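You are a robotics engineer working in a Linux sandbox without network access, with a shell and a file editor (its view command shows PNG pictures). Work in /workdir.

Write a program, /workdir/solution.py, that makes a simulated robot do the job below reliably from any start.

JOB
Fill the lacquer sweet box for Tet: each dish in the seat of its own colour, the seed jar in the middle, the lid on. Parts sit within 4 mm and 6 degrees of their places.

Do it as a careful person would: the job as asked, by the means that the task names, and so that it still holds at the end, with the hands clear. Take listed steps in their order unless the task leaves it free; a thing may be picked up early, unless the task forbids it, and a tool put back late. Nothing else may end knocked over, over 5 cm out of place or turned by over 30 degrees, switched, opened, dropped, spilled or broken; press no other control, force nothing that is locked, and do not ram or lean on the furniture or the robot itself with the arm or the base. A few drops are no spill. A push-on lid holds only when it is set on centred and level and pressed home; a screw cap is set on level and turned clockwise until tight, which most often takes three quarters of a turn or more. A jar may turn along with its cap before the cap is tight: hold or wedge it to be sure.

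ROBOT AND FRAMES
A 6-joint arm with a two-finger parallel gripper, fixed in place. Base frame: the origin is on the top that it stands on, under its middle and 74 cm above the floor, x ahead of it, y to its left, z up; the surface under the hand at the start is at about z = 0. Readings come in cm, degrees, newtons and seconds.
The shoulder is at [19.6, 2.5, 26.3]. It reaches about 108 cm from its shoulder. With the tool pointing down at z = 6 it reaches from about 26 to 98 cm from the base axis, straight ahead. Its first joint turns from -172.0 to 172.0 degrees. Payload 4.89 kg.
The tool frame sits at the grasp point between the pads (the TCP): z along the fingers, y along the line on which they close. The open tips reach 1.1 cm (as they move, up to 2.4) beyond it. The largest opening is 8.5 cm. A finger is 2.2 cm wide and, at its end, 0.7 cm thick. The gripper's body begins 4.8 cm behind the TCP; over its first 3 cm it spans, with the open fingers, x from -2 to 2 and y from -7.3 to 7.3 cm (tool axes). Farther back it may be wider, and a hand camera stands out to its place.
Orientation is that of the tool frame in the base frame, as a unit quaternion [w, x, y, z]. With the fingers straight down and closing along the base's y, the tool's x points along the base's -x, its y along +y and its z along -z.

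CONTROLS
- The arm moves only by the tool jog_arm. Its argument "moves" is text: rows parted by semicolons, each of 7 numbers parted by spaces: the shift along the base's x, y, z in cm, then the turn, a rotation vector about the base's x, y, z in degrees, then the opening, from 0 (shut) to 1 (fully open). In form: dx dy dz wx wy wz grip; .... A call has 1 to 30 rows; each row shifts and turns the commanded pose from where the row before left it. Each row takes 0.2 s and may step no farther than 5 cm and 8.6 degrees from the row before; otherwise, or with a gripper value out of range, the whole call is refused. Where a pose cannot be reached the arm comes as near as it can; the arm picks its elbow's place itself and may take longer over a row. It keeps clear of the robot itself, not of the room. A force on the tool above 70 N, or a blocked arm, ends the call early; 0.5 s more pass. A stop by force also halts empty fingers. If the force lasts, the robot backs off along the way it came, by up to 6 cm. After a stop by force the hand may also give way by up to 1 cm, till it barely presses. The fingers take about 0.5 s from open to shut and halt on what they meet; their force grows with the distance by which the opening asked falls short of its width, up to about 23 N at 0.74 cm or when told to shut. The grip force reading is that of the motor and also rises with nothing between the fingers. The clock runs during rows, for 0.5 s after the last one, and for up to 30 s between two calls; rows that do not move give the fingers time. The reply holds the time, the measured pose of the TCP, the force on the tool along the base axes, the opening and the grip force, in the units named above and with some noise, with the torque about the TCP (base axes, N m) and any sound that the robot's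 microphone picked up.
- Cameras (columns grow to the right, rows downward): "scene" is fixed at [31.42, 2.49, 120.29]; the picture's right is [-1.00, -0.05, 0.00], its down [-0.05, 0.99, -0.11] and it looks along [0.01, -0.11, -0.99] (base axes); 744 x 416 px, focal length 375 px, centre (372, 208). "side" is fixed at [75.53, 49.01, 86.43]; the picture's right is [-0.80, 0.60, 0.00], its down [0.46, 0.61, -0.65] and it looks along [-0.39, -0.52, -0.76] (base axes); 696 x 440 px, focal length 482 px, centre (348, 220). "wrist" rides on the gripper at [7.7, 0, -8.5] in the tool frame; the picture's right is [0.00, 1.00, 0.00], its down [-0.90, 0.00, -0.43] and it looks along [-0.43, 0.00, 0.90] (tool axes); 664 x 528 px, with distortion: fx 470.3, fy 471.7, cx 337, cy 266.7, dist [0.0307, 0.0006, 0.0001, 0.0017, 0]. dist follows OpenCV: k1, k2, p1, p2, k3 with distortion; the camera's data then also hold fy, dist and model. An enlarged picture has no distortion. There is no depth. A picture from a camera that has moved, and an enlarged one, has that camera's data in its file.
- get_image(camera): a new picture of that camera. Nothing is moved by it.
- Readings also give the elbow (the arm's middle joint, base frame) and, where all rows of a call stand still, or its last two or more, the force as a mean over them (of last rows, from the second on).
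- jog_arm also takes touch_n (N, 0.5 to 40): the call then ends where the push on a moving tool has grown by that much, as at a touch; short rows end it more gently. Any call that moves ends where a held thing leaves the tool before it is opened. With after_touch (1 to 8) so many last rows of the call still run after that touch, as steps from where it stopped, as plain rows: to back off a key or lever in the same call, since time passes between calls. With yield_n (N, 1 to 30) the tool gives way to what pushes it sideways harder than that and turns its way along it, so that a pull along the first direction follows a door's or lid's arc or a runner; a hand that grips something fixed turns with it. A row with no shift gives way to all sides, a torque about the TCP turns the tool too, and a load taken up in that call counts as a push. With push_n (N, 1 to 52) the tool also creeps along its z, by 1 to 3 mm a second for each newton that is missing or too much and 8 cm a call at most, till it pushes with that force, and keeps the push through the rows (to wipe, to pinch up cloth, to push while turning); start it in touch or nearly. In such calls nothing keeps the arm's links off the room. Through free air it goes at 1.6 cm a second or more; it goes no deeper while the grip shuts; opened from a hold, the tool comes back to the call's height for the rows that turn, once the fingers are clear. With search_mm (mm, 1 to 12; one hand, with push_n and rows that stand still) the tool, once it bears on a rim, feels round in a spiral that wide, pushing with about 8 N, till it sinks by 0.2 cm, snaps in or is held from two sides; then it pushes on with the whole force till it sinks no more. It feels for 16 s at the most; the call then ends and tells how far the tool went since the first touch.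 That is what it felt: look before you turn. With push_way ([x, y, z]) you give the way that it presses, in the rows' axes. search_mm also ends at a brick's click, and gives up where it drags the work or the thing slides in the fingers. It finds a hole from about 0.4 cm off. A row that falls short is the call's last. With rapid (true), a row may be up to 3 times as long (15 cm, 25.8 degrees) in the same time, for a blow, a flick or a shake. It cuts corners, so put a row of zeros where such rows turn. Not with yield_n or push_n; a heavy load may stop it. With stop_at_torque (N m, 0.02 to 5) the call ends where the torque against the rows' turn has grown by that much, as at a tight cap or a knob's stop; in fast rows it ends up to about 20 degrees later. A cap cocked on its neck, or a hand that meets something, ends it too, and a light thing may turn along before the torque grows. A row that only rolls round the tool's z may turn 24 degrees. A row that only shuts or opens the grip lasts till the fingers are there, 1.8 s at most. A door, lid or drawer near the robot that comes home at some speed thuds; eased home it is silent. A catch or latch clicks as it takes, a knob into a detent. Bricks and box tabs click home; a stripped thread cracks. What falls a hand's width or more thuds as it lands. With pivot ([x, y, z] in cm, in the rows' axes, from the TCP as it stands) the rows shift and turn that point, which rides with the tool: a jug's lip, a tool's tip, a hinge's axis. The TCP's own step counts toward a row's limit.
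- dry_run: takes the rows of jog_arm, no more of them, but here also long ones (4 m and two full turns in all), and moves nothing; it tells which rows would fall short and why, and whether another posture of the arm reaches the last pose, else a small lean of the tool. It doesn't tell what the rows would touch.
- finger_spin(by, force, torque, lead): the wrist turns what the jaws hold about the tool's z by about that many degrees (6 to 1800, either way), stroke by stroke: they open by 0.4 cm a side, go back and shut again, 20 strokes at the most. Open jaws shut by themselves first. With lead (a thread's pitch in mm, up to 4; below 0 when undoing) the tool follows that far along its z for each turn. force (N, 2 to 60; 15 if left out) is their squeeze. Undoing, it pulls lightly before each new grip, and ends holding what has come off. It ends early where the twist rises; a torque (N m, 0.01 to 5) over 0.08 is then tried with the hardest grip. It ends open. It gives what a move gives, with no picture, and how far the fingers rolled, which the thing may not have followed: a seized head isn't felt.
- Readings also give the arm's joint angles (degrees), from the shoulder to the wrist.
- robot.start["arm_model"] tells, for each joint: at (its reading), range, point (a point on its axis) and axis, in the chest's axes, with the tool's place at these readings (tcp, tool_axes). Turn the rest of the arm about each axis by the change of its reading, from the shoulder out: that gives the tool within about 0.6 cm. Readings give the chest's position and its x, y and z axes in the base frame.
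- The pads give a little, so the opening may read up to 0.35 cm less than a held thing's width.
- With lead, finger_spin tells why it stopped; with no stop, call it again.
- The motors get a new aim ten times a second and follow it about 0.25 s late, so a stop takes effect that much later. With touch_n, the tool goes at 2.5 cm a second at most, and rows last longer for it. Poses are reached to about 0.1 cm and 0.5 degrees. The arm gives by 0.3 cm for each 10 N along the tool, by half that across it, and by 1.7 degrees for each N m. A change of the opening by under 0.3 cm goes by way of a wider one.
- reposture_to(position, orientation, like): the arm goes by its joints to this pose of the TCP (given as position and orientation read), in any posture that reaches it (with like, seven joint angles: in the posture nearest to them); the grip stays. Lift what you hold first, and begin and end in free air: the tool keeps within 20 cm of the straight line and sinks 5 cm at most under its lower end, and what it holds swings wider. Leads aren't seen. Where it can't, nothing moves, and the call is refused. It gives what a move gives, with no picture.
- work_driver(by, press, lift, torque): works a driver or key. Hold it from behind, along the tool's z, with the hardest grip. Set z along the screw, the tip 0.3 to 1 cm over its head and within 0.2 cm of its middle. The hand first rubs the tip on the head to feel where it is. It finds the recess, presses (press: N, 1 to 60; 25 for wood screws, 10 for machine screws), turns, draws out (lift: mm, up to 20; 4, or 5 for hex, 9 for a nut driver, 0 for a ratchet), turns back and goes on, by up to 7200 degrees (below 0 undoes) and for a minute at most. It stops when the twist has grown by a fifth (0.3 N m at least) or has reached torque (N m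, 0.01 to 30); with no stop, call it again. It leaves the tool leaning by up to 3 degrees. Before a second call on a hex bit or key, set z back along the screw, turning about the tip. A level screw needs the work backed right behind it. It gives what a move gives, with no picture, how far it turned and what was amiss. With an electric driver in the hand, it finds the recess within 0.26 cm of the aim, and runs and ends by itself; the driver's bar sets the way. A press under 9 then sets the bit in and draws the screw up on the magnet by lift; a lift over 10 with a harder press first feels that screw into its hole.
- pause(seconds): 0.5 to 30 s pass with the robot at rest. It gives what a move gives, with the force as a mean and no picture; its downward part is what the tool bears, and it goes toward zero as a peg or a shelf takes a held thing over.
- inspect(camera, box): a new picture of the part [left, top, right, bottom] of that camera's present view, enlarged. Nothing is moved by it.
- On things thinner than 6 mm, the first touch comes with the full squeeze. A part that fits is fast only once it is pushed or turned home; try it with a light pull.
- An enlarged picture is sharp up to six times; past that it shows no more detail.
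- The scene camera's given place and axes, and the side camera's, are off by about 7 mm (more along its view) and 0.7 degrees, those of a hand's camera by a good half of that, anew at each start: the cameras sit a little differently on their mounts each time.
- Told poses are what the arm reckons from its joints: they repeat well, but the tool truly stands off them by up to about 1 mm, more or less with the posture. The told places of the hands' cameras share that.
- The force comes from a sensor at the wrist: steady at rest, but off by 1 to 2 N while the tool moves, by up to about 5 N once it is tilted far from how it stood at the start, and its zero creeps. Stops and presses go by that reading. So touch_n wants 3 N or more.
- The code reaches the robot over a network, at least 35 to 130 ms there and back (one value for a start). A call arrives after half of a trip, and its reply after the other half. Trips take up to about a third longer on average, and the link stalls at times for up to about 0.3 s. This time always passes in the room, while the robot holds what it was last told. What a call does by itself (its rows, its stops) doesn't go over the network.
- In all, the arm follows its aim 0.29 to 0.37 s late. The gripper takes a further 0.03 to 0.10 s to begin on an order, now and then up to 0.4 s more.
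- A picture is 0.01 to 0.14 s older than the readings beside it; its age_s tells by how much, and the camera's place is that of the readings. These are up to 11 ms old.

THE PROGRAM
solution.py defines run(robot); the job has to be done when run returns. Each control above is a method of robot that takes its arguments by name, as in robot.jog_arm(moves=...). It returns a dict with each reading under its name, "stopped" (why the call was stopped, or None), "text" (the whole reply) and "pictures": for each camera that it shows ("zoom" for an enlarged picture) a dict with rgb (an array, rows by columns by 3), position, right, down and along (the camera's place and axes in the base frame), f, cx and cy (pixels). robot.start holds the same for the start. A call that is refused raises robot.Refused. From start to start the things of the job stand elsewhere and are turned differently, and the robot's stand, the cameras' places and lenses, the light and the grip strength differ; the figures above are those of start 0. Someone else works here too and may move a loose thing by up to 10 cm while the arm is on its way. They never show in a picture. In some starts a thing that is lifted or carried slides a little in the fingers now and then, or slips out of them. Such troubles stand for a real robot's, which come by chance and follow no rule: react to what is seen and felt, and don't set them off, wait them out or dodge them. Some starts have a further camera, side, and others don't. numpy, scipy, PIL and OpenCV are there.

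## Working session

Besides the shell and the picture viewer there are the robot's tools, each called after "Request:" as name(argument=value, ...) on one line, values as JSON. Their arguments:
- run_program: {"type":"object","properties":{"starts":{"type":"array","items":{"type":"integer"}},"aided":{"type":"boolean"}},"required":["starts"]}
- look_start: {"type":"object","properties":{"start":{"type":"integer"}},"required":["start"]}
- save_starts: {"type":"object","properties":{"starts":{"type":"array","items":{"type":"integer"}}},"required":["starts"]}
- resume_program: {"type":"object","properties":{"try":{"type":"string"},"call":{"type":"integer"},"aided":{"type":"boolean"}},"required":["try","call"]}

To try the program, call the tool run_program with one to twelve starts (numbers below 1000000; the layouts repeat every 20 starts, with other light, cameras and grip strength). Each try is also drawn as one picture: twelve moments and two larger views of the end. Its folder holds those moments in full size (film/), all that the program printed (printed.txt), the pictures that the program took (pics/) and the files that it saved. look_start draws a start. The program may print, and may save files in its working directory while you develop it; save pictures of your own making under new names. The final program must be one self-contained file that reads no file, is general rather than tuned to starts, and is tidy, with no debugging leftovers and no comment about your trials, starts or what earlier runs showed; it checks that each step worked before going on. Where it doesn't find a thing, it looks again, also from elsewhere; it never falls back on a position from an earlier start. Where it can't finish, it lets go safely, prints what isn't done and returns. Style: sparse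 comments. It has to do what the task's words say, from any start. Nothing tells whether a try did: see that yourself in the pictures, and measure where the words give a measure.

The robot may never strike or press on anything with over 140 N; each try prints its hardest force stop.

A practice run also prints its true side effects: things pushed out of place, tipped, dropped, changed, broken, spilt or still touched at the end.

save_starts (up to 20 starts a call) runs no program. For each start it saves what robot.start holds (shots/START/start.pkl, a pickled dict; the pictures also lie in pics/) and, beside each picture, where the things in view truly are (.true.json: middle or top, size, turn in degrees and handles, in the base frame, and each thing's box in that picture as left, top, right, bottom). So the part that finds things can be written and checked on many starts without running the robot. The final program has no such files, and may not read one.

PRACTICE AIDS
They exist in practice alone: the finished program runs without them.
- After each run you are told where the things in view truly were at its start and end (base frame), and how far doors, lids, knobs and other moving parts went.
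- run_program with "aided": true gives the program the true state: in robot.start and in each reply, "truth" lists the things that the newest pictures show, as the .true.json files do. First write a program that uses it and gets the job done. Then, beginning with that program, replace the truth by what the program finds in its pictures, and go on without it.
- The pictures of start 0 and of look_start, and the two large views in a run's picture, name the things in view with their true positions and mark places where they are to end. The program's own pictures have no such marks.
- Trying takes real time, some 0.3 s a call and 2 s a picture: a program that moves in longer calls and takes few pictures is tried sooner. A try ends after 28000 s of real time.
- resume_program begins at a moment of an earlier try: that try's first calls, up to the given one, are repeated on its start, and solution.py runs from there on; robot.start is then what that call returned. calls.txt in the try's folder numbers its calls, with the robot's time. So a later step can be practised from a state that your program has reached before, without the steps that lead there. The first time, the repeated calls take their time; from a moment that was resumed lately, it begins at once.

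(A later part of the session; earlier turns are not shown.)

```bash
cd /workdir && cut -c1-170 runs/012_start0/trace.txt; ls runs/012_start0 runs/012_start0/film; nproc; free -g
```

```text
 16 calibrated 5 [33.04 -8.1  -0.03  0.    0.    0.45] [ 0.12 -0.15 -0.65  0.26  0.41 -0.27] 0.31
 42 survey [('lid', [31.6, 26.4, 0.8]), ('jar', [51.8, 11.7, -0.2]), ('dish', [52.9, -24.1, -0.4]), ('dish', [31.9, -31.1, 0.4]), ('dish', [48.9, -45.0, 0.0]), ('dish', [
 44 == blue dish [-10.2 -10.6  -8.8   0.   -9.3  -8. ] ('blue', array([0.2 , 0.49, 0.47, 0.59]))
 46       bare [ 53.3  -10.47] [0.19 0.34 0.44 0.58]
 48    move False (90, 0) cost 40 6.6
 51       measure blue dish 0.89 1.00 [-0.2   0.55 -0.52 -0.   -0.   -0.32]
 51       near ('blue', array([ 0.16, -0.07, -0.01,  0.26]))
 55       closed 0.54 [-0.02  0.02 -0.   -0.    0.   -0.05] -0.03333632406099695
 59    [59] t=113.4 [53.16, -10.37, 4.21] [0.1, -0.6, 0.3] 5.31 stopped in row 14: the force on th
 59       down [ 0.    0.02  0.78 -0.08  0.12 -0.22] [ 0.1 -0.6  0.3]
 64 == blue dish [-15.6 -16.2 -13.7   0.  -14.2 -12.2] ('blue', array([ 0.27, -0.1 , -0.19,  0.89]))
 65    move True (90, 32) cost 24 6.6
 68       measure blue dish 0.90 1.00 [ 0.19  0.04  0.26 -0.    0.   -0.01]
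 68       near ('blue', array([ 0.09, -0.04,  0.07,  0.91]))
 72       closed 0.76 [-0.01 -0.01 -0.    0.    0.   -0.05] -0.05725120222766306
 75       held 0.89 [-0.    0.04  0.01  0.81 -0.04  0.15] 5.31
 75       box 0.03 0.33 [-0.14  0.08  0.09]
 76    [76] t=148.5 [23.14, -8.58, 10.82] [0.3, -2.0, 0.3] 5.31 out of reach, approached as far as the arm can: row 2 (row 2: the arm would meet the robot's body; short b
 77    [77] t=149.9 [23.15, -8.59, 10.82] [0.0, -1.8, 0.9] 5.31 out of reach, approached as far as the arm can: row 3 (row 3: the arm would meet the robot's body; short b
 79       held 0.90 [ 0.   -0.02 -0.02 -0.36 -0.02 -0.06] 5.31
 79       box 0.43 0.43 [-0.05  0.09 -0.08]
 80    [80] t=152.3 [23.15, -8.59, 10.81] [-0.2, -1.3, 0.8] 5.31 out of reach, approached as far as the arm can: row 1 (row 1: the arm would meet the robot's body; short 
 81    [81] t=153.7 [23.15, -8.59, 10.81] [-0.1, -1.5, 0.8] 5.31 out of reach, approached as far as the arm can: row 3 (row 3: the arm would meet the robot's body; short 
 83       held 0.90 [ 0.   -0.    0.   -0.04  0.04 -0.04] 5.31
 83       box 0.40 0.43 [-0.01  0.   -0.03]
 84    [84] t=156.1 [23.15, -8.59, 10.82] [-0.1, -1.6, 0.7] 5.31 out of reach, approached as far as the arm can: row 1 (row 1: the arm would meet the robot's body; short 
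 85    [85] t=157.5 [23.15, -8.59, 10.82] [0.1, -0.9, 0.5] 5.31 out of reach, approached as far as the arm can: row 3 (row 3: the arm would meet the robot's body; short b
 87       held 0.90 [-0.   -0.01 -0.   -0.09 -0.03  0.01] 5.31
 87       box 0.43 0.43 [ 0.01 -0.    0.02]
 88    [88] t=159.8 [23.15, -8.59, 10.81] [0.0, -1.2, 0.6] 5.31 out of reach, approached as far as the arm can: row 1 (row 1: the arm would meet the robot's body; short b
 89    [89] t=161.2 [23.15, -8.59, 10.82] [-0.3, -1.3, 0.6] 5.31 out of reach, approached as far as the arm can: row 3 (row 3: the arm would meet the robot's body; short 
 91       held 0.90 [ 0.    0.   -0.   -0.   -0.03  0.04] 5.31
 91       box 0.40 0.43 [-0.01  0.   -0.01]
 92    [92] t=163.6 [23.15, -8.59, 10.81] [-0.1, -1.7, 0.5] 5.31 out of reach, approached as far as the arm can: row 1 (row 1: the arm would meet the robot's body; short 
 93    [93] t=165.6 [23.15, -8.59, 10.81] [-0.2, -1.3, 0.6] 5.31 out of reach, approached as far as the arm can: row 6 (row 6: the arm would meet the robot's body; short 
 95       held 0.90 [-0.01  0.    0.    0.08  0.19 -0.01] 5.31
 95       box 0.40 0.43 [ 0.    0.   -0.02]
 96    [96] t=168.0 [23.15, -8.59, 10.82] [0.0, -1.2, 0.3] 5.31 out of reach, approached as far as the arm can: row 1 (row 1: the arm would meet the robot's body; short b
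 97    [97] t=169.4 [23.15, -8.59, 10.82] [-0.1, -1.1, 0.2] 5.31 out of reach, approached as far as the arm can: row 3 (row 3: the arm would meet the robot's body; short 
 99       held 0.90 [ 0.01 -0.    0.   -0.03 -0.11  0.01] 5.31
 99       box 0.42 0.43 [-0.    0.    0.01]
100    [100] t=171.8 [23.15, -8.59, 10.81] [0.0, -1.3, 0.4] 5.31 out of reach, approached as far as the arm can: row 1 (row 1: the arm would meet the robot's body; short 
101    [101] t=173.1 [23.15, -8.59, 10.81] [0.5, -1.2, 0.7] 5.31 out of reach, approached as far as the arm can: row 3 (row 3: the arm would meet the robot's body; short 
103       held 0.90 [-0.   -0.    0.   -0.01  0.06 -0.01] 5.31
103       box 0.40 0.43 [-0. -0.  0.]
104    [104] t=175.5 [23.15, -8.59, 10.82] [0.6, -1.5, 0.5] 5.31 out of reach, approached as far as the arm can: row 1 (row 1: the arm would meet the robot's body; short 
105    [105] t=176.9 [23.15, -8.59, 10.82] [0.4, -1.3, 0.6] 5.31 out of reach, approached as far as the arm can: row 3 (row 3: the arm would meet the robot's body; short 
106 the blue dish does not go into its place
110    [110] t=189.1 [52.85, -11.05, 4.39] [-0.1, -0.8, 2.3] 5.31 stopped in row 14: the force on th
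110       down [-0.05  0.01  0.77  0.15  0.04 -0.11] [-0.1 -0.8  2.3]
115       box 0.61 1.00 [-0.03 -0.08  0.05]
117 == blue dish [-21.  -21.7 -18.6   0.  -19.1 -16.3] ('blue', array([ 0.28, -0.08, -0.2 ,  0.7 ]))
120       bare [ 44.26 -14.27] [0.22 0.64 1.82 4.78]
122       bare [ 40.67 -20.38] [0.24 1.1  3.14 4.84]
124       bare [45.55 -7.3 ] [0.25 0.84 2.13 4.27]
126       bare [44.37 -0.32] [0.2  0.36 0.51 0.77]
131       bare [40.88  5.85] [0.29 1.72 2.9  3.47]
133       bare [49.7  -3.01] [0.26 0.89 4.24 7.66]
135 == green dish [-13.4 -12.9   0.  -15.1 -16.4 -13.4] ('gree', array([-0.13, -0.32, -0.35,  1.33]))
137       bare [ 40.67 -20.38] [0.22 1.   2.8  5.05]
139       bare [44.37 -0.32] [0.2  0.36 0.51 0.92]
141    move False (-90, 0) cost 3 6.6
145       measure green dish 0.72 1.00 [-0.29  0.11  0.29  0.   -0.   -0.49]
145       near ('gree', array([ 0.06, -0.08, -0.02,  1.08]))
149       closed 0.70 [ 0.02  0.04 -0.    0.    0.    0.41] -0.04079859107426549
153    [153] t=270.2 [44.23, -0.19, 4.15] [-0.2, -0.1, 0.0] 5.27 stopped in row 14: the force on th
153       down [-0.06 -0.01  0.76  0.11  0.06 -0.32] [-0.2 -0.1  0. ]
158 == blue dish [-26.5 -27.2 -23.5   0.  -24.  -20.5] ('blue', array([ 0.3 , -0.07, -0.18,  0.74]))
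161       bare [ 44.26 -14.27] [0.24 0.63 1.87 5.39]
163       bare [ 40.67 -20.38] [0.24 0.99 2.86 4.79]
165 == green dish [-18.1 -17.8   0.  -19.5 -21.5 -15.3] ('gree', array([ 0.1 , -0.03, -0.06,  0.71]))
166    move True (-90, 32) cost 26 6.6
169       measure green dish 0.80 1.00 [ 0.05 -0.01  0.04  0.   -0.   -0.04]
169       near ('gree', array([ 0.14, -0.04, -0.06,  0.59]))
173       closed 0.82 [ 0.03 -0.01  0.    0.    0.   -0.07] -0.03518394519679856
176       held 0.84 [-0.02  0.08  0.09  2.32 -0.14  0.25] 5.31
176       box 0.68 0.33 [ 0.03  0.06 -0.08]
179       held 0.85 [ 0.01 -0.01 -0.01 -0.12  0.05 -0.04] 5.31
179       box 0.61 0.31 [0.03 0.02 0.  ]
181    [181] t=325.9 [22.83, -1.18, 6.0] [0.7, 0.8, 0.2] 5.31 stopped in row 14: the force on th
181       down [-0.03  0.05  0.21 -0.18 -0.26 -0.12] [0.7 0.8 0.2]
184       measure green dish 0.88 1.00 [-0.1   0.01  0.08 -0.   -0.   -0.64]
186 == blue dish [-37.4 -38.4 -33.3   0.  -34.  -29.1] ('blue', array([ 0.28, -0.06, -0.18,  0.69]))
189       bare [ 44.36 -14.11] [0.23 0.64 1.83 5.08]
191       bare [45.62 -7.13] [0.26 0.79 1.99 4.41]
193       bare [44.41 -0.15] [0.19 0.36 0.5  0.88]
198       bare [40.89  6.  ] [0.28 1.81 3.   4.16]
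200       bare [ 49.72 -11.47] [ 0.56  5.22  7.75 10.04]
202       bare [49.75 -2.82] [0.26 0.88 2.95 6.53]
204 == pink dish [ -6.9 -16.9 -17.5 -16.2   0.  -16.6] ('pink', array([ 0.09, -0.55, -0.31,  0.89]))
205    move True (90, 25) cost 28 6.6
208       measure pink dish 0.96 1.00 [-0.43  0.    0.37  0.   -0.   -0.02]
208       near ('pink', array([ 0.1 , -0.12,  0.07,  0.87]))
212       closed 0.89 [-0.03  0.02 -0.   -0.    0.   -0.16] -0.06169186307488034
215       held 0.94 [-0.   -0.   -0.01 -0.33  0.16 -0.  ] 5.31
215       box 0.53 0.26 [-0.08  0.    0.09]
218       held 0.93 [-0.01  0.03 -0.01  0.5   0.12  0.06] 5.31
218       box 0.47 0.26 [ 0.01 -0.05 -0.25]
220    [220] t=392.8 [22.11, -12.59, 6.0] [0.8, -0.8, 1.3] 5.31 stopped in row 15: the force on th
220       down [0.01 0.04 0.04 0.08 0.04 0.1 ] [ 0.8 -0.8  1.3]
223       measure pink dish 0.93 1.00 [ 0.06  0.06 -0.04 -0.    0.   -0.12]
225 == blue dish [-42.9 -44.  -38.2   0.  -38.9 -33.3] ('blue', array([ 0.28, -0.05, -0.18,  0.72]))
228       bare [ 44.28 -14.21] [0.24 0.62 1.86 5.22]
230       bare [ 40.69 -20.32] [0.24 1.02 2.97 5.12]
232       bare [45.55 -7.24] [0.26 0.77 1.97 4.3 ]
234       bare [44.37 -0.26] [0.2  0.37 0.51 1.  ]
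239       bare [40.86  5.9 ] [0.29 1.72 2.89 3.9 ]
241       bare [49.7  -2.94] [0.27 0.89 3.18 7.34]
243 == yellow dish [-18.    0.  -14.5 -25.3 -24.9 -22.7] ('yell', array([ 0.06, -0.36, -0.37,  0.09]))
244    move True (-90, 18) cost 14 6.6
247       measure yellow dish 0.93 1.00 [0.18 0.25 0.26 0.   0.   0.09]
247       near ('yell', array([ 0.16, -0.06, -0.1 ,  0.18]))
251       closed 0.93 [ 0.05  0.01 -0.    0.    0.    0.34] -0.007863830980946888
254       held 0.84 [-0.01  0.01  0.01  0.33  0.16 -0.03] 5.27
254       box 0.46 0.23 [ 0.12 -0.02 -0.06]
257       held 0.84 [ 0.    0.01  0.01  0.12 -0.03 -0.04] 5.27
257       box 0.53 0.15 [-0.01  0.01  0.05]
259    [259] t=457.2 [28.92, -2.04, 5.7] [0.7, 0.1, 1.3] 5.27 stopped in row 15: the force on th
259       down [ 0.01 -0.   -0.01  0.28 -0.03 -0.23] [0.7 0.1 1.3]
262       measure yellow dish 0.82 1.00 [-0.01 -0.02 -0.04  0.   -0.   -0.03]
264 == blue dish [-48.4 -49.6 -43.2   0.  -43.9 -37.6] ('blue', array([ 0.27, -0.06, -0.16,  0.51]))
267       bare [ 44.39 -14.2 ] [0.23 0.63 1.77 4.51]
269       bare [45.66 -7.23] [0.25 0.81 1.91 5.03]
271       bare [ 38.29 -22.82] [0.3  1.72 3.42 4.47]
273       bare [44.47 -0.25] [0.19 0.37 0.53 0.92]
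278       bare [ 32.14 -26.33] [0.52 1.97 3.09 4.19]
280       bare [40.96  5.9 ] [0.29 1.72 2.77 3.6 ]
282 == white dish [-18.  -17.7 -17.8 -18.  -18.    0. ] ('whit', array([ 0.15, -0.08, -0.07,  0.31]))
283    move True (90, 18) cost 20 6.6
286       measure white dish 0.95 1.00 [ 0.07  0.05 -0.03  0.    0.   -0.  ]
286       near ('whit', array([ 0.1 , -0.08, -0.  ,  0.28]))
290       closed 0.73 [-0.03 -0.   -0.   -0.   -0.    0.05] -0.035160034093608794
293       held 0.87 [ 0.03 -0.02  0.04 -0.9  -0.18  0.07] 5.27
293       box 0.54 0.20 [-0.1  -0.04  0.3 ]
296       held 0.87 [ 0.01  0.01 -0.01  0.12 -0.01 -0.04] 5.27
296       box 0.42 0.15 [ 0.   -0.01  0.01]
298    [298] t=529.5 [28.25, -12.43, 5.92] [0.3, 0.6, -1.8] 5.27 stopped in row 15: the force on th
298       down [-0.03  0.01  0.09  0.19 -0.06 -0.23] [ 0.3  0.6 -1.8]
301       measure white dish 0.88 1.00 [-0.02  0.    0.05  0.    0.   -0.11]
303 == blue dish [-57.2 -58.5 -51.1   0.  -51.8 -43.6] ('blue', array([ 0.27, -0.06, -0.17,  0.5 ]))
306       bare [ 44.26 -14.33] [0.21 0.61 1.72 5.16]
308       bare [ 40.66 -20.43] [0.22 1.11 3.03 4.76]
310       bare [45.56 -7.36] [0.25 0.85 2.2  4.31]
312       bare [ 35.19 -24.93] [0.47 1.97 3.28 4.56]
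314       bare [44.39 -0.37] [0.2  0.35 0.48 0.89]
319       bare [ 28.51 -27.3 ] [0.55 1.72 2.81 3.94]
321 == red dish [  0.  -13.3 -11.7 -12.6  -7.1 -13. ] ('red ', array([ 0.17, -0.09,  0.01,  0.77]))
322    move True (-90, 10) cost 19 6.6
325       measure red dish 0.86 1.00 [ 0.07 -0.   -0.07  0.    0.   -0.26]
325       near ('red ', array([ 0.13, -0.06,  0.05,  0.5 ]))
329       closed 0.59 [ 0.01  0.02  0.   -0.    0.    0.36] -0.04255781005313038
332       held 0.84 [-0.   -0.04 -0.02 -0.85  0.51 -0.22] 5.27
332       box 0.48 0.17 [0.07 0.04 0.  ]
335       held 0.84 [-0.02 -0.   -0.   -0.08  0.41 -0.14] 5.27
335       box 0.45 0.09 [-0.02  0.01 -0.05]
337    [337] t=601.4 [31.35, -7.63, 5.83] [0.3, 0.2, 2.2] 5.27 stopped in row 15: the force on th
337       down [ 0.05 -0.03  0.09 -0.02 -0.05 -0.05] [0.3 0.2 2.2]
340       measure red dish 0.82 1.00 [ 0.04 -0.    0.17  0.    0.    0.14]
342 == blue dish [-62.7 -64.1 -56.1   0.  -56.8 -47.8] ('blue', array([ 0.3 , -0.08, -0.18,  0.7 ]))
345       bare [ 44.33 -14.23] [0.22 0.6  1.98 4.97]
347       bare [ 40.75 -20.34] [0.22 0.95 3.11 4.87]
349       bare [45.61 -7.26] [0.25 0.83 2.14 5.01]
351       bare [ 35.29 -24.86] [0.43 1.99 3.3  4.63]
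353       bare [44.42 -0.28] [0.2  0.36 0.51 0.81]
358       bare [ 28.62 -27.24] [0.54 1.76 2.61 3.9 ]
359 Not in place: blue dish, jar, lid
runs/012_start0:
calls.txt
film
film.png
log.pkl
pics
printed.txt
solution.py
trace.txt

runs/012_start0/film:
00_0s.png
01_25s.png
02_64s.png
03_90s.png
04_117s.png
05_147s.png
06_203s.png
07_256s.png
08_321s.png
09_406s.png
10_563s.png
11_639s.png
2
               total        used        free      shared  buff/cache   available
Mem:               3           0           3           0           0           3
Swap:              0           0           0
```

```bash
cd /workdir && cut -c1-150 runs/012_start3/trace.txt
```

```text
 15 calibrated 5 [ 32.47 -47.29  -0.01   0.     0.    -1.32] [-0.02 -0.5  -0.63 -0.14 -0.12  0.04] 0.4
 44 survey [('lid', [33.1, -17.7, 0.7]), ('jar', [50.3, -48.1, -0.1]), ('dish', [51.8, -60.6, -0.3]), ('dish', [37.4, -72.4, 1.3]), ('dish', [50.5, -8
 59 == green dish [-15.9 -13.3   0.  -18.6 -19.7 -15.2] ('gree', array([ 0.04, -0.5 , -0.31, -0.43]))
 60    move True (90, 0) cost 3 6.6
 63       measure green dish 0.87 1.00 [ 0.41 -0.15  0.24 -0.    0.    0.57]
 63       near ('gree', array([ 0.12, -0.04,  0.06,  0.02]))
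 67       closed 0.57 [ 0.12 -0.02 -0.   -0.    0.   -0.13] -0.06225319025503478
 70       held 0.95 [ 0.    0.    0.01 -0.08 -0.09 -0.16] 5.28
 70       box 0.56 0.40 [-0.02 -0.01 -0.06]
 73       held 0.95 [ 0.    0.    0.    0.   -0.03  0.03] 5.28
 73       box 0.55 0.31 [0.03 0.02 0.07]
 75    [75] t=125.2 [29.42, -41.81, 5.86] [0.3, -0.5, 0.8] 5.28 stopped in row 15: the force on th
 75       down [-0.03 -0.    0.07  0.01  0.2   0.33] [ 0.3 -0.5  0.8]
 78       measure green dish 0.91 1.00 [-0.07 -0.05  0.1   0.    0.    0.36]
100 == blue dish [-17.3 -17.8 -15.5   0.  -15.8 -14. ] ('blue', array([-0.26,  0.66,  0.35, -0.33]))
101    move True (90, -18) cost 18 6.6
104       measure blue dish 0.92 1.00 [ 0.18  0.86 -0.32 -0.    0.    0.21]
104       near ('blue', array([ 0.06, -0.16,  0.02, -0.11]))
108       closed 0.58 [ 0.04 -0.03 -0.   -0.    0.   -0.09] 0.027828775179601722
111       held 0.87 [ 0.02 -0.07  0.03  0.23 -0.32 -0.  ] 5.28
111       box 0.24 0.23 [-0.05 -0.09  0.14]
111 the box is not where it was
115    [115] t=204.0 [50.21, -86.72, 4.26] [0.0, -1.3, 1.5] 5.28 stopped in row 15: the force on th
115       down [ 0.14  0.07  0.87  0.03  0.23 -0.03] [ 0.  -1.3  1.5]
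120       box 0.53 0.85 [-0.01 -0.02 -0.18]
120       measure green dish 0.77 1.00 [-0.08 -0.06  0.15  0.   -0.    0.24]
123 == blue dish [-23.  -23.6 -20.6   0.  -21.  -18.5] ('blue', array([-0.27,  0.63,  0.33, -0.21]))
124    move True (90, -10) cost 25 6.6
127       measure blue dish 0.93 1.00 [ 0.15  0.78 -0.36 -0.    0.    0.11]
127       near ('blue', array([ 0.17, -0.25, -0.26, -0.02]))
128    [128] t=225.7 [49.98, -85.98, 10.26] [-0.2, -0.2, 0.9] 6.64 out of reach, approached as far as the arm can: row 2 (row 2: joint 3 at its end (1
129    [129] t=228.2 [50.1, -86.19, 7.86] [-0.9, -1.3, 0.5] 6.64 out of reach, approached as far as the arm can: row 9 (row 9: joint 3 at its end (1 i
129 the fingers met something at the blue dish
132       box 0.52 0.84 [ 0.01 -0.01  0.01]
132       measure green dish 0.77 1.00 [-0.06  0.23  0.19  5.46 -0.33  0.31]
135 == blue dish [-28.7 -29.4 -25.7   0.  -26.1 -23. ] ('blue', array([-0.23,  0.69,  0.41, -0.36]))
136    move True (90, -18) cost 34 6.6
139       measure blue dish 0.93 1.00 [ 0.2   0.79 -0.43 -0.   -0.    0.29]
139       near ('blue', array([ 0.19, -0.28, -0.28,  0.05]))
143       closed 0.71 [ 0.02  0.16  0.    0.   -0.   -0.31] -0.0033349437815174306
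146       held 0.84 [ 0.03 -0.05  0.02  0.32 -0.45 -0.18] 5.28
146       box 0.25 0.25 [-0.04 -0.03  0.1 ]
146 the box is not where it was
150    [150] t=271.1 [50.38, -86.93, 3.96] [0.1, -0.5, 2.0] 5.28 stopped in row 14: the force on th
150       down [-0.03  0.08  0.84  0.5   0.24  0.02] [ 0.1 -0.5  2. ]
155       box 0.51 0.85 [-0.03  0.   -0.01]
155       measure green dish 0.77 1.00 [-0.08 -0.06  0.18  0.   -0.    0.3 ]
158 == blue dish [-34.4 -35.2 -30.8   0.  -31.3 -27.5] ('blue', array([-0.27,  0.74,  0.39, -0.04]))
159    move True (90, -10) cost 39 6.6
162       measure blue dish 0.93 1.00 [ 0.19  0.91 -0.4   0.    0.    0.19]
162       near ('blue', array([ 0.23, -0.3 , -0.28,  0.25]))
163    [163] t=293.3 [50.05, -85.96, 10.26] [-0.1, -1.0, 1.0] 6.64 out of reach, approached as far as the arm can: row 2 (row 2: joint 3 at its end (1
164    [164] t=295.8 [50.12, -86.15, 7.83] [-0.3, -0.4, 0.9] 6.64 out of reach, approached as far as the arm can: row 9 (row 9: joint 3 at its end (1 
164 the fingers met something at the blue dish
167       box 0.51 0.84 [ 0.02 -0.01 -0.  ]
167       measure green dish 0.77 1.00 [-0.07 -0.06  0.17  0.   -0.    0.27]
170 == blue dish [-40.1 -41.1 -36.    0.  -36.5 -32. ] ('blue', array([-0.1 ,  0.37,  0.22, -0.04]))
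171    move True (-90, 25) cost 40 6.6
175       measure blue dish 0.90 1.00 [ 0.02  0.47 -0.14  0.   -0.    0.07]
175       near ('blue', array([ 0.12, -0.01, -0.14,  0.04]))
179       closed 0.74 [-0.04  0.08  0.   -0.   -0.   -0.02] -0.012930178515107495
184       held 0.86 [ 0.01 -0.08 -0.   -0.9   0.04  0.07] 5.31
184       box 0.58 0.45 [0.02 0.02 0.11]
187       held 0.87 [-0.    0.01  0.    0.2   0.01 -0.02] 5.31
187       box 0.49 0.34 [ 0.03 -0.03 -0.01]
189    [189] t=350.4 [26.18, -46.65, 5.98] [-0.1, -0.3, -0.4] 5.31 stopped in row 15: the force on th
189       down [-0.02  0.07  0.12 -0.    0.13  0.11] [-0.1 -0.3 -0.4]
192       measure blue dish 0.81 1.00 [-0.07  0.04 -0.14  0.   -0.    0.21]
194 == yellow dish [-15.9   0.  -12.5 -23.5 -22.5 -17.4] ('yell', array([ 0.34, -0.29, -0.26,  0.3 ]))
195    move True (-90, 10) cost 17 6.6
198       measure yellow dish 0.97 1.00 [-0.29 -0.11  0.22  0.   -0.   -0.07]
198       near ('yell', array([ 0.09, -0.1 ,  0.01,  0.22]))
202       closed 0.73 [-0.04 -0.   -0.    0.   -0.   -0.01] 0.00885669615498429
205       held 0.52 [-0.09 -0.02  0.1   0.04  0.49  0.22] 5.31
205       box 0.46 0.20 [-0.06  0.01  0.02]
208       held 0.52 [-0.02  0.09  0.08  1.01  0.27  0.13] 5.31
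208       box 0.52 0.10 [ 0.06 -0.02 -0.51]
210    [210] t=393.8 [35.97, -42.0, 6.79] [-1.0, -0.3, -1.1] 5.31 stopped in row 9: the force on the
210       down [0.02 0.1  1.34 0.27 0.   0.04] [-1.  -0.3 -1.1]
212       held 0.52 [ 0.   -0.11 -0.1  -0.88  0.09 -0.06] 5.31
212       box 0.49 0.11 [ 0.04  0.   -0.16]
214    [214] t=399.6 [35.97, -42.1, 6.61] [-0.5, -1.4, -0.6] 5.31 stopped in row 10: the force on th
214       down [-0.09 -0.02  1.03 -0.11 -0.    0.15] [-0.5 -1.4 -0.6]
216       held 0.52 [-0.01  0.01  0.01 -0.05  0.14 -0.05] 5.31
216       box 0.52 0.13 [-0.02  0.01 -0.  ]
218    [218] t=405.8 [35.84, -42.02, 6.51] [-1.2, -2.3, -1.0] 5.31 stopped in row 10: the force on th
218       down [-0.1   0.03  0.96  0.32  0.14  0.22] [-1.2 -2.3 -1. ]
220       held 0.52 [-0.02  0.1   0.09  0.88  0.25  0.11] 5.31
220       box 0.51 0.11 [ 0.02 -0.02 -0.05]
222    [222] t=411.9 [36.08, -42.23, 6.49] [-1.2, -1.7, -2.2] 5.31 stopped in row 10: the force on th
222       down [-0.12  0.04  1.02  0.1   0.07  0.33] [-1.2 -1.7 -2.2]
224       held 0.52 [-0.01 -0.1  -0.09 -0.94  0.28 -0.25] 5.31
224       box 0.47 0.13 [-0.09  0.05  0.64]
226    [226] t=418.1 [35.9, -41.97, 6.59] [-0.9, -1.0, -1.7] 5.31 stopped in row 11: the force on th
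226       down [-0.17 -0.03  1.01  0.05  0.42  0.3 ] [-0.9 -1.  -1.7]
228       held 0.52 [-0.01  0.07  0.06  0.59  0.16  0.09] 5.31
228       box 0.52 0.11 [ 0.08 -0.05 -0.55]
230    [230] t=425.1 [35.87, -42.14, 5.79] [-1.5, -0.5, -2.2] 5.31 stopped in row 14: the force on th
230       down [-0.02  0.06  0.27 -0.25  0.03  0.19] [-1.5 -0.5 -2.2]
233       measure yellow dish 0.54 1.00 [-0.14 -0.02  0.11  0.    0.    1.28]
236 == pink dish [ -5.7 -11.8 -12.3 -11.2   0.  -11.6] ('pink', array([ 0.06, -0.43, -0.11, -0.36]))
238    move True (90, -10) cost 30 6.6
241       measure pink dish 0.93 1.00 [-0.03 -0.25  0.1  -0.   -0.    0.1 ]
241       near ('pink', array([ 0.03, -0.18,  0.04, -0.27]))
245       closed 0.58 [ 0.03 -0.06 -0.   -0.    0.   -0.07] -0.006473196840769095
248       held 0.85 [ 0.01 -0.04  0.05 -0.51 -0.01 -0.31] 5.28
248       box 0.42 0.14 [-0.04  0.06  0.05]
251       held 0.85 [-0.    0.01 -0.    0.    0.02 -0.03] 5.28
251       box 0.36 0.09 [ 0.04 -0.01  0.07]
253    [253] t=464.1 [29.02, -52.39, 5.91] [-0.2, -0.7, 1.8] 5.28 stopped in row 15: the force on th
253       down [ 0.02  0.01  0.16  0.02 -0.29  0.29] [-0.2 -0.7  1.8]
256       measure pink dish 0.84 1.00 [-0.02  0.04 -0.01 -0.   -0.    0.13]
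258 == red dish [ 0.  -8.2 -7.8 -9.9 -6.3 -9.2] ('red ', array([ 0.06, -0.67, -0.44, -0.58]))
259    move True (90, 0) cost 20 6.6
262       measure red dish 0.88 0.73 [ 0.1  -0.44  0.22 -0.    0.    0.17]
262       near ('red ', array([-0.  , -0.17, -0.15, -0.45]))
266       closed 0.71 [ 0.07  0.05  0.    0.    0.   -0.06] -0.0217026913469287
270       held 0.69 [ 0.08 -0.11  0.11 -0.22 -0.21  0.04] 5.28
270       box 0.56 0.26 [ 0.04 -0.03  0.36]
273       held 0.69 [ 0.    0.    0.    0.1   0.01 -0.06] 5.28
273       box 0.59 0.23 [ 0.02 -0.    0.06]
275    [275] t=507.6 [38.61, -47.36, 5.73] [-0.2, -1.2, 0.7] 5.28 stopped in row 16: the force on th
275       down [-0.02 -0.04 -0.04 -0.06 -0.1   0.24] [-0.2 -1.2  0.7]
278       measure red dish 0.72 1.00 [-0.04 -0.21  0.27 -0.    0.   -0.19]
280 == white dish [-15.8 -15.4 -15.8 -15.9 -15.7   0. ] ('whit', array([ 0.13, -0.28, -0.09, -0.37]))
281    move True (-90, 0) cost 8 6.6
284       measure white dish 0.84 1.00 [ 0.09  0.29  0.41  0.    0.   -0.04]
284       near ('whit', array([ 0.11, -0.16,  0.02, -0.36]))
288       closed 0.69 [-0.05  0.02 -0.    0.   -0.   -0.04] 0.022944538376940535
291       held 0.91 [-0.01  0.01  0.01  0.05 -0.03 -0.13] 5.28
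291       box 0.41 0.11 [0.01 0.02 0.33]
294       held 0.90 [ 0.01  0.   -0.01  0.06 -0.14  0.07] 5.28
294       box 0.37 0.09 [ 0.04  0.03 -0.06]
296    [296] t=547.6 [35.57, -52.77, 5.76] [-1.0, -1.0, 1.3] 5.28 stopped in row 15: the force on th
296       down [0.03 0.02 0.03 0.06 0.12 0.05] [-1.  -1.   1.3]
299       measure white dish 0.89 1.00 [ 0.03  0.03  0.04 -0.    0.    0.12]
301       box 0.48 0.18 [-0.17 -0.03 -0.19]
301       measure yellow dish 0.55 1.00 [-0.14 -0.25 -0.14  0.    0.    1.65]
301       measure white dish 0.71 1.00 [ 0.36  0.24 -0.2  -0.    0.   -0.29]
301       measure blue dish 0.68 1.00 [ 0.02  0.18 -0.19  0.   -0.    0.51]
301       measure red dish 0.56 1.00 [-0.07  0.16  0.18  4.97  1.39  1.7 ]
301       measure green dish 0.77 1.00 [-0.07 -0.04  0.14  0.   -0.    0.24]
301       measure pink dish 0.69 1.00 [ 0.45 -0.01 -0.64 -0.   -0.   -1.46]
303 == jar [0. 0. 0. 0. 0. 0.] ('seed', array([-0.38, -0.16,  0.43, -0.  ]))
304    move True (90, 0) cost 5 6.8
307       measure jar 0.56 1.00 [-0.44  0.12 -0.44  0.    0.   -0.  ]
307       near ('seed', array([ 0.08, -0.07, -0.06, -0.  ]))
314       held 0.57 [ 0.05 -0.07  0.05  0.    0.   -0.  ] 5.48
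314       box 0.60 0.09 [ 0.01 -0.07 -0.12]
317       held 0.57 [-0.   -0.01  0.01  0.    0.   -0.  ] 5.48
317       box 0.39 0.03 [ 0.02  0.02 -0.07]
319    [319] t=589.7 [32.48, -47.35, 7.74] [0.0, -0.5, 0.8] 5.48 stopped in row 16: the force on th
319       down [ 0.    0.02 -0.01 -0.08  0.14 -0.15] [ 0.  -0.5  0.8]
322       measure jar 0.47 1.00 [-0.01  0.01  0.   -0.   -0.   -0.  ]
325 == lid [0. 0. 0. 0. 0. 0.] ('lacq', array([ 0.17, -0.09, -0.08, -0.33]))
326    move True (90, 0) cost 0 4.1
328       box 0.53 0.10 [-0.03  0.04  0.35]
328       measure jar 0.42 1.00 [-0.55 -0.53  1.51 -0.   -0.    0.01]
328       measure yellow dish 0.52 1.00 [ 0.09 -0.08 -0.01  3.26 -4.47  1.43]
328       measure white dish 0.73 1.00 [ 0.41  0.19 -0.25 -0.    0.   -0.67]
328       measure blue dish 0.65 1.00 [ 0.04  0.18 -0.22  0.   -0.    0.49]
328       measure red dish 0.55 1.00 [ 0.08 -0.16  0.05 -0.    0.    1.03]
328       measure green dish 0.81 1.00 [-0.08 -0.07  0.12  0.   -0.    0.15]
328       measure pink dish 0.66 1.00 [ 0.46 -0.09 -0.5  -0.   -0.   -0.86]
330       box 0.40 0.11 [ 0.04 -0.03 -0.04]
330       measure jar 0.55 1.00 [-0.04  0.08 -0.01 -0.   -0.   -0.  ]
333       measure lid 0.51 0.81 [ 0.08 -0.05 -0.07  0.    0.   -0.05]
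333       near ('lacq', array([ 0.08, -0.09, -0.15, -0.36]))
340       held 0.47 [ 0.01 -0.    0.02  0.7   0.43  0.06] 2.75
343       held 0.45 [-0.01  0.    0.    0.05  0.08  0.06] 2.75
345    [345] t=645.2 [32.54, -47.33, 11.14] [-0.1, -1.1, -1.3] 2.75 stopped in row 17: the force on th
345       down [-0.02 -0.03 -0.07 -0.07  0.08 -0.08] [-0.1 -1.1 -1.3]
346    [346] t=647.3 [32.54, -47.31, 11.12] [-0.5, -1.3, -1.5] 2.75 stopped in row 8: the force on the
346       press [-0.05 -0.05 -0.09 -0.07  0.24 -0.08] [-0.5 -1.3 -1.5]
350       measure lid 0.43 0.92 [-0.16 -0.01 -0.13  0.   -0.   -0.4 ]
351 The box is filled and closed.
```

```bash
cd /workdir && for s in 2 4; do echo ==== $s; grep -v '^ *[0-9]* *\(near\|closed\|\[\)' runs/012_start$s/trace.txt | sed 's/  */ /g' | cut -c1-110 | head -120; done
```

```text
==== 2
 14 calibrated 5 [35.4 -7.76 -0.02 0. 0. 40.74] [ 0.11 -0.29 0.6 -0.3 -0.26 0.21] 0.46
 40 survey [('lid', [27.4, 27.2, 0.9]), ('jar', [47.8, 12.5, -0.0]), ('dish', [32.2, -30.1, 0.5]), ('dish', [4
 43 == pink dish [ -2.1 -11. -12.4 -12.4 -0.8 -11. ] ('pink', array([-0.02, -0.06, -0.1 , -0.3 ]))
 45 move True (-90, 32) cost 47 6.6
 48 measure pink dish 0.95 1.00 [0.09 0.24 0.27 0. 0. 0.37]
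 56 held 0.87 [-0.04 0.07 -0. 1.45 -0.31 -0.01] 5.28
 56 box 0.37 0.33 [-0.07 -0.08 0.19]
 59 held 0.87 [-0.01 -0.02 -0.01 -0.34 0.21 -0.04] 5.28
 59 box 0.40 0.29 [-0.01 -0.02 -0.19]
 61 down [-0.01 0.07 0.18 0.04 0.02 0.18] [0.2 1.2 1.9]
 64 measure pink dish 0.84 1.00 [-0.04 0.02 0.05 -0. -0. -0.02]
 67 == white dish [-5.6 -5. -5.6 -5.9 -5.7 0. ] ('whit', array([-0.08, -0.27, -0.24, -0.25]))
 69 move True (90, 10) cost 18 6.6
 73 measure white dish 0.97 1.00 [ 0.17 0.4 0.25 -0. -0. 0.19]
 80 held 0.85 [-0.02 0.04 -0.03 -0.09 -0.51 -0.37] 5.28
 80 box 0.52 0.18 [0.1 0.12 0.06]
 83 held 0.85 [-0. -0. 0.01 -0.01 0.04 -0.03] 5.28
 83 box 0.49 0.10 [ 0.03 -0. 0.01]
 85 down [ 0.03 0.01 0.15 -0.02 0.25 -0.04] [ 0.1 0. -1.8]
 88 measure white dish 0.85 1.00 [ 0.03 0.02 0.09 -0. 0. -0.06]
 90 == blue dish [-12.6 -11.4 -12.6 0. -9.2 -6.8] ('blue', array([0.04, 0.13, 0.12, 0.09]))
 91 move True (-90, 0) cost 20 6.6
 94 measure blue dish 0.85 1.00 [ 0.12 0.17 0.18 -0. 0. -0.01]
101 held 0.81 [-0.03 0.02 -1.03 0.45 0.34 -0.24] 5.28
101 box 0.25 0.17 [-0.07 0.03 -0.05]
101 the box is not where it was
103 the blue dish slipped from the fingers
105 box 0.50 0.70 [-0.06 -0.01 0.02]
105 measure white dish 0.83 1.00 [ 0.07 -0.03 0.05 -0. 0. -0.12]
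105 measure pink dish 0.82 1.00 [-0. 0.11 -0.22 -0. -0. -0.5 ]
108 == blue dish [-16.8 -15.6 -16.3 0. -12.9 -9.5] ('blue', array([ 0.16, -0.16, -0.18, -0.12]))
109 move True (-90, 10) cost 10 6.6
112 measure blue dish 0.93 1.00 [ 0.2 0.19 0.17 -0. 0. 0.13]
119 held 0.89 [-0. 0.04 0.04 0.32 -0.12 -0.02] 5.31
119 box 0.34 0.15 [-0.03 0.02 0.11]
122 held 0.88 [-0.01 -0.01 -0.01 -0.13 0.12 0.02] 5.31
122 box 0.29 0.10 [ 0.06 0.05 -0.21]
122 the box is not where it was
126 down [-0.03 0.06 0.86 0.09 -0.02 0.07] [ 0.1 -0.2 -0.2]
131 box 0.53 0.74 [ 0.03 -0.05 -0.05]
131 measure white dish 0.83 1.00 [ 0.05 -0.05 0.05 -0. -0. -0.24]
131 measure pink dish 0.83 1.00 [-0.01 0.09 -0.21 -0. -0. -0.55]
134 == blue dish [-21.3 -20.2 -20.3 0. -17. -12.6] ('blue', array([ 0.12, -0.05, -0.16, -0.28]))
135 move True (90, 0) cost 19 6.6
138 measure blue dish 0.91 1.00 [ 0.16 0.2 0.19 -0. 0. 0.02]
145 held 0.89 [-0.01 -0.05 0.04 -0.5 -0.02 -0.05] 5.31
145 box 0.61 0.32 [ 0.02 0.01 -0.18]
148 held 0.89 [-0. 0.01 -0.01 0.09 0.03 0. ] 5.31
148 box 0.56 0.25 [ 0.02 0. -0.07]
150 down [-0.05 -0.06 0.11 -0.18 -0.35 0.26] [-0.1 0.2 -1.6]
153 measure blue dish 0.83 1.00 [-0.07 -0.09 0.22 0. -0. 0.41]
155 == red dish [ 0. -23.6 -21.4 -22.8 -11.9 -21.1] ('red ', array([-0.12, 0.6 , 0.5 , -0.17]))
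156 move True (-90, 0) cost 18 6.6
159 measure red dish 0.89 1.00 [ 0.27 -0.42 -0.42 0. 0. -0.12]
166 held 0.82 [-0.04 0.01 -0.02 -0.01 0.38 -0.48] 5.31
166 box 0.46 0.28 [ 0. -0.08 -0. ]
169 held 0.82 [-0.01 0. 0. 0.03 0.15 -0.08] 5.31
169 box 0.52 0.22 [ 0.08 -0. -0.03]
171 down [-0.02 0.04 0.09 0.18 -0.05 0.02] [-2.1 0.9 4.9]
174 measure red dish 0.77 1.00 [-0.04 0. 0.13 -0. 0. 0.05]
176 == green dish [-25.5 -28.1 0. -26.9 -30.1 -26. ] ('gree', array([-0.22, -0.61, -0.45, -0.52]))
177 move True (-90, 0) cost 21 6.6
180 measure green dish 0.82 1.00 [0.8 0.13 0.46 0. 0. 0.12]
187 held 0.96 [-0. 0.01 0.01 0.11 -0.11 -0.09] 5.31
187 box 0.29 0.09 [-0.08 0.21 0.17]
187 the box is not where it was
191 down [-0.04 -0.01 0.84 0.14 0.06 0.17] [ 0. -1.1 -0.5]
196 box 0.50 0.43 [-0.13 0.07 0.39]
196 measure white dish 0.83 1.00 [ 0.05 -0.07 0.11 -0. -0. -0.36]
196 measure red dish 0.61 1.00 [-0.19 -0.04 0.32 -0. 0. -0.41]
196 measure blue dish 0.69 1.00 [ 0.12 -0.5 0.05 -8.5 -2.08 -0.86]
196 measure pink dish 0.82 1.00 [ 0. 0.09 -0.22 0. -0. -0.58]
198 box 0.41 0.43 [ 0.05 -0.01 -0.42]
198 measure blue dish 0.67 1.00 [ 0.19 -0.01 -0.3 0. -0. -0.87]
200 == green dish [-30.7 -33.7 0. -32.4 -36.2 -31.2] ('gree', array([-0.25, -0.72, -0.51, -0.68]))
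201 move True (90, 0) cost 31 6.6
204 measure green dish 0.82 1.00 [ 0.85 0.14 0.57 -0. 0. 0.45]
213 held 0.92 [-0. -0.03 0.02 -0.18 -0.19 -0.14] 5.28
213 box 0.54 0.24 [-0.01 0.03 0.02]
216 held 0.93 [ 0. -0.01 0. -0.06 -0.04 -0.06] 5.28
216 box 0.48 0.22 [ 0.01 -0.02 0. ]
218 down [-0.05 -0.02 0.08 -0.04 -0.26 -0.15] [-0.1 -0.1 -1.9]
221 measure green dish 0.85 1.00 [-0.06 -0.01 0.06 0. 0. -0.16]
224 == yellow dish [-22.9 0. -17.9 -28.5 -29. -27.2] ('yell', array([-0.26, -0.11, -0.23, 0.02]))
225 move True (90, 0) cost 12 6.6
228 measure yellow dish 0.86 1.00 [ 0.24 -0.19 0.19 -0. 0. -0.17]
236 held 0.68 [ 0.02 -0.02 0.1 0.21 0.29 -0.18] 5.31
236 box 0.44 0.11 [-0. -0.04 0.08]
239 held 0.69 [-0. -0.01 0.01 -0.01 0.07 -0.04] 5.31
239 box 0.47 0.04 [-0.03 0.12 -0.02]
241 down [ 0.02 0. 0.2 0.2 -0.03 -0.03] [-0.3 -0.4 -0.9]
244 measure yellow dish 0.71 1.00 [ 0.02 0.01 0.3 -0. 0. -0.19]
246 box 0.47 0.20 [-0.02 -0.08 -0.02]
246 measure white dish 0.83 1.00 [ 0.08 -0.02 -0.04 -0. -0. 0.11]
246 measure red dish 0.59 1.00 [-0.16 0.02 0.21 -0. 0. -0.2 ]
246 measure blue dish 0.69 1.00 [ 0.08 -0.36 -0.07 -6.25 -0.79 -0.47]
246 measure pink dish 0.83 1.00 [-0. 0.1 -0.18 0. -0. -0.37]
246 measure green dish 0.61 1.00 [ 0.05 -0.05 -0.01 0. 0. 0.5 ]
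246 measure yellow dish 0.63 1.00 [ 0.11 0.21 -0.21 -0. 0. -2.04]
248 box 0.46 0.19 [ 0.02 -0.05 -0.15]
248 measure blue dish 0.67 1.00 [ 0.22 -0.01 -0.31 0. -0. -0.7 ]
250 == jar [0. 0. 0. 0. 0. 0.] ('seed', array([ 0.02, 0.08, 0.12, -0. ]))
251 move True (90, -10) cost 10 6.8
254 measure jar 0.71 1.00 [-0.09 0.05 -0.13 0. 0. 0. ]
261 held 0.61 [-0.03 -0.07 0.07 -0. -0. -0. ] 5.45
261 box 0.33 0.04 [ 0.12 -0. -0.19]
264 held 0.61 [-0. -0.01 0.01 -0. 0. -0. ] 5.45
264 box 0.62 0.02 [-0.07 0.03 0.02]
266 down [-0. -0.02 0.01 0.01 -0.24 0.2 ] [-0.1 1.1 -2.3]
269 measure jar 0.47 1.00 [ 0.01 -1.16 1.24 0. -0. -0. ]
269 the jar does not sit properly
272 box 0.46 0.10 [-0.04 0.06 0.31]
272 measure white dish 0.84 1.00 [ 0.11 0. 0.01 -0. -0. 0.02]
272 measure red dish 0.58 1.00 [-0.12 0. 0.24 -0. 0. 0.09]
272 measure blue dish 0.71 1.00 [ 0.18 -0.46 -0.04 -8.65 -3.16 -0.51]
272 measure pink dish 0.85 1.00 [ 0.02 0.16 -0.28 0. -0. -0.22]
272 measure green dish 0.61 1.00 [ 0.01 -0.06 0.07 0. 0. 0.47]
272 measure yellow dish 0.62 1.00 [ 0.1 0.17 -0.16 -0. 0. -1.89]
274 box 0.44 0.11 [-0. 0.04 0.26]
274 measure blue dish 0.66 1.00 [ 0.16 -0.11 -0.33 0. -0. -1.33]
==== 4
 16 calibrated 5 [33.14 -7.96 -0.03 0. 0. 0.16] [-0.07 -0.22 -0.81 0.31 -1.01 -0.04] 0.4
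 46 survey [('lid', [39.4, 27.5, 0.8]), ('jar', [18.7, 19.6, 0.6]), ('dish', [50.7, -32.4, -0.1]), ('dish', [2
 48 == blue dish [-15.1 -15.4 -13.4 0. -13.7 -11.2] ('blue', array([ 0.24, -0.05, 0.08, 0.73]))
 59 == green dish [-19.9 -21.5 0. -21.2 -23.5 -20.1] ('gree', array([ 0.09, -0.5 , -0.63, -0.39]))
 61 bare [ 52.72 -13.7 ] [0.19 0.4 0.59 0.89]
 63 move False (-90, 0) cost 40 6.6
 66 measure green dish 0.72 1.00 [ 0.45 0.18 0.15 -0. -0. 0.79]
 74 down [-0.02 -0.05 0.34 0.26 0.22 0.02] [0.2 0.1 0.8]
 79 == blue dish [-32.9 -33.6 -29.3 0. -29.7 -23.5] ('blue', array([ 0.25, -0.09, 0.08, 0.76]))
 81 == green dish [-22.8 -24.6 0. -23.8 -26.7 -21.7] ('gree', array([ 0.03, -0.01, 0.2 , -0.25]))
 82 move True (90, -18) cost 18 6.6
 85 measure green dish 0.86 1.00 [ 0.06 0.23 -0.23 -0. -0. 0.43]
 93 held 0.75 [-0.04 0.14 -0.55 1.95 0.2 0.26] 5.28
 93 box 0.54 0.37 [ 0.01 -0. 0.01]
 96 held 0.75 [ 0. 0.03 -0.02 0.04 -0.01 -0.07] 5.28
 96 box 0.47 0.30 [-0.01 -0. -0.02]
 98 down [ 0.06 -0.02 -0.1 -0.4 -0.12 -0.1 ] [ 1.2 -1. -0.2]
101 measure green dish 0.63 1.00 [ 0.02 -0.22 -0.02 0. 0. -0.7 ]
103 == blue dish [-37.8 -38.7 -33.7 0. -34.2 -27.2] ('blue', array([ 0.22, -0.04, 0.08, 0.74]))
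105 == pink dish [-4.4 -4.8 -5.4 -5. -3.5 0. ] ('blue', array([-2.9 , -4.16, 0.43, 49.43]))
108 == yellow dish [-15.8 0. -12.3 -20.7 -20.7 -19.1] ('yell', array([ 0.14, -0.26, -0.1 , 0.08]))
109 move True (-90, 0) cost 9 6.6
113 measure yellow dish 0.95 1.00 [-0.04 -0.33 0.06 0. 0. -0.37]
120 held 0.77 [ 0. 0.05 0.07 0.64 0.27 -0.32] 5.33
120 box 0.46 0.27 [0.01 0.04 0.25]
123 held 0.77 [-0.01 0. 0. 0. 0.15 -0.08] 5.33
123 box 0.43 0.17 [ 0.03 0.01 -0.13]
125 down [-0.02 0. 0.04 -0.12 0.14 -0.55] [ 0.2 0.2 -1.4]
128 measure yellow dish 0.76 1.00 [ 0.03 0.05 0.16 0. 0. -0.33]
130 == blue dish [-47.5 -48.5 -42.3 0. -42.9 -34.2] ('blue', array([ 0.23, -0.05, 0.08, 0.69]))
132 == pink dish [-5.9 -6.4 -7.1 -6.7 -4.8 0. ] ('blue', array([-2.57, -4.32, 0.33, 52.74]))
134 == white dish [-9.7 -9.2 -9.7 -9.9 -9.8 0. ] ('whit', array([ 0.03, -0.2 , -0.11, 0.67]))
135 move True (-90, 0) cost 4 6.6
138 measure white dish 0.98 1.00 [-0.15 0.03 0.05 0. -0. 0.01]
143 the white dish slipped from the fingers
145 box 0.51 0.78 [-0.02 -0.05 -0.16]
145 measure yellow dish 0.58 1.00 [0.07 0.06 0.15 0. 0. 0.47]
145 measure green dish 0.46 1.00 [ 0.09 -0.32 -0.21 0. -0. 0.22]
147 == white dish [-11.6 -11. -11.7 -11.9 -11.7 0. ] ('whit', array([ 0.03, -0.1 , -0.05, 0.51]))
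149 == pink dish [ -4.3 -50.7 -51.9 -52.1 -6.9 -50. ] ('pink', array([ 0.25, -0.23, -0.14, 0.31]))
151 move True (90, 10) cost 11 6.6
154 measure pink dish 0.93 1.00 [ 0.29 0.06 0.07 -0. -0. 0.01]
161 held 0.80 [ 0.02 0.17 -0. 1.3 -0.29 -0.04] 5.28
161 box 0.50 0.30 [-0.03 0.03 0.08]
164 held 0.80 [ 0.01 0.02 -0.02 0.18 -0.16 -0.05] 5.28
164 box 0.51 0.24 [0.04 0.02 0.18]
166 down [ 0.03 0.04 0.19 0.09 -0.05 -0.05] [-0.2 2.2 5.8]
169 measure pink dish 0.82 1.00 [ 0.03 -0.03 0. -0. -0. 0.01]
171 == blue dish [-57.2 -58.5 -51. 0. -51.7 -41.3] ('blue', array([ 0.25, -0.06, 0.06, 0.73]))
173 == white dish [-15.4 -14.6 -15.4 -15.7 -15.5 0. ] ('whit', array([ 0.04, -0.11, -0.06, 0.53]))
174 move True (90, 0) cost 5 6.6
177 measure white dish 0.97 1.00 [-0.11 0.18 0.01 0. -0. -0.04]
184 held 0.93 [-0. -0.05 0.04 -0.11 0.17 0.2 ] 5.28
184 box 0.36 0.13 [-0.02 -0.08 -0.1 ]
187 held 0.93 [ 0. 0.01 -0.01 0.04 -0.01 -0. ] 5.28
187 box 0.44 0.09 [ 0.04 0.02 -0.05]
189 down [ 0. -0.01 0.14 0.1 0.2 0.08] [ 0.7 -0.1 -1. ]
192 measure white dish 0.89 1.00 [ 0.03 -0.14 0.27 -0. 0. -0.17]
194 == blue dish [-62.2 -63.6 -55.5 0. -56.3 -45. ] ('blue', array([ 0.23, -0.03, 0.11, 0.76]))
196 == red dish [ -2.7 -14.9 -14.1 -14.7 -8.2 -12.1] ('red ', array([0.01, 0.48, 0.46, 0.26]))
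197 move True (-90, 0) cost 16 6.6
200 measure red dish 0.85 0.94 [ 0.09 -0.4 -0.33 0. 0. 0.13]
207 held 0.96 [-0.01 -0.03 -0.03 -0.09 0.14 -0.01] 5.28
207 box 0.33 0.16 [-0.05 0.05 0.04]
210 held 0.96 [ 0. -0. 0. -0.03 -0.02 0.02] 5.28
210 box 0.51 0.09 [ 0.04 -0.06 -0.03]
212 down [ 0.01 -0.01 0.15 -0.01 0.17 0.1 ] [-3.1 2. 6.7]
215 measure red dish 0.89 1.00 [ 0.06 0.02 0.24 0. 0. -0.31]
217 == blue dish [-70.5 -72. -62.9 0. -63.7 -50.4] ('blue', array([ 0.28, -0.07, 0.03, 0.39]))
218 Not in place: blue dish, jar, lid
```

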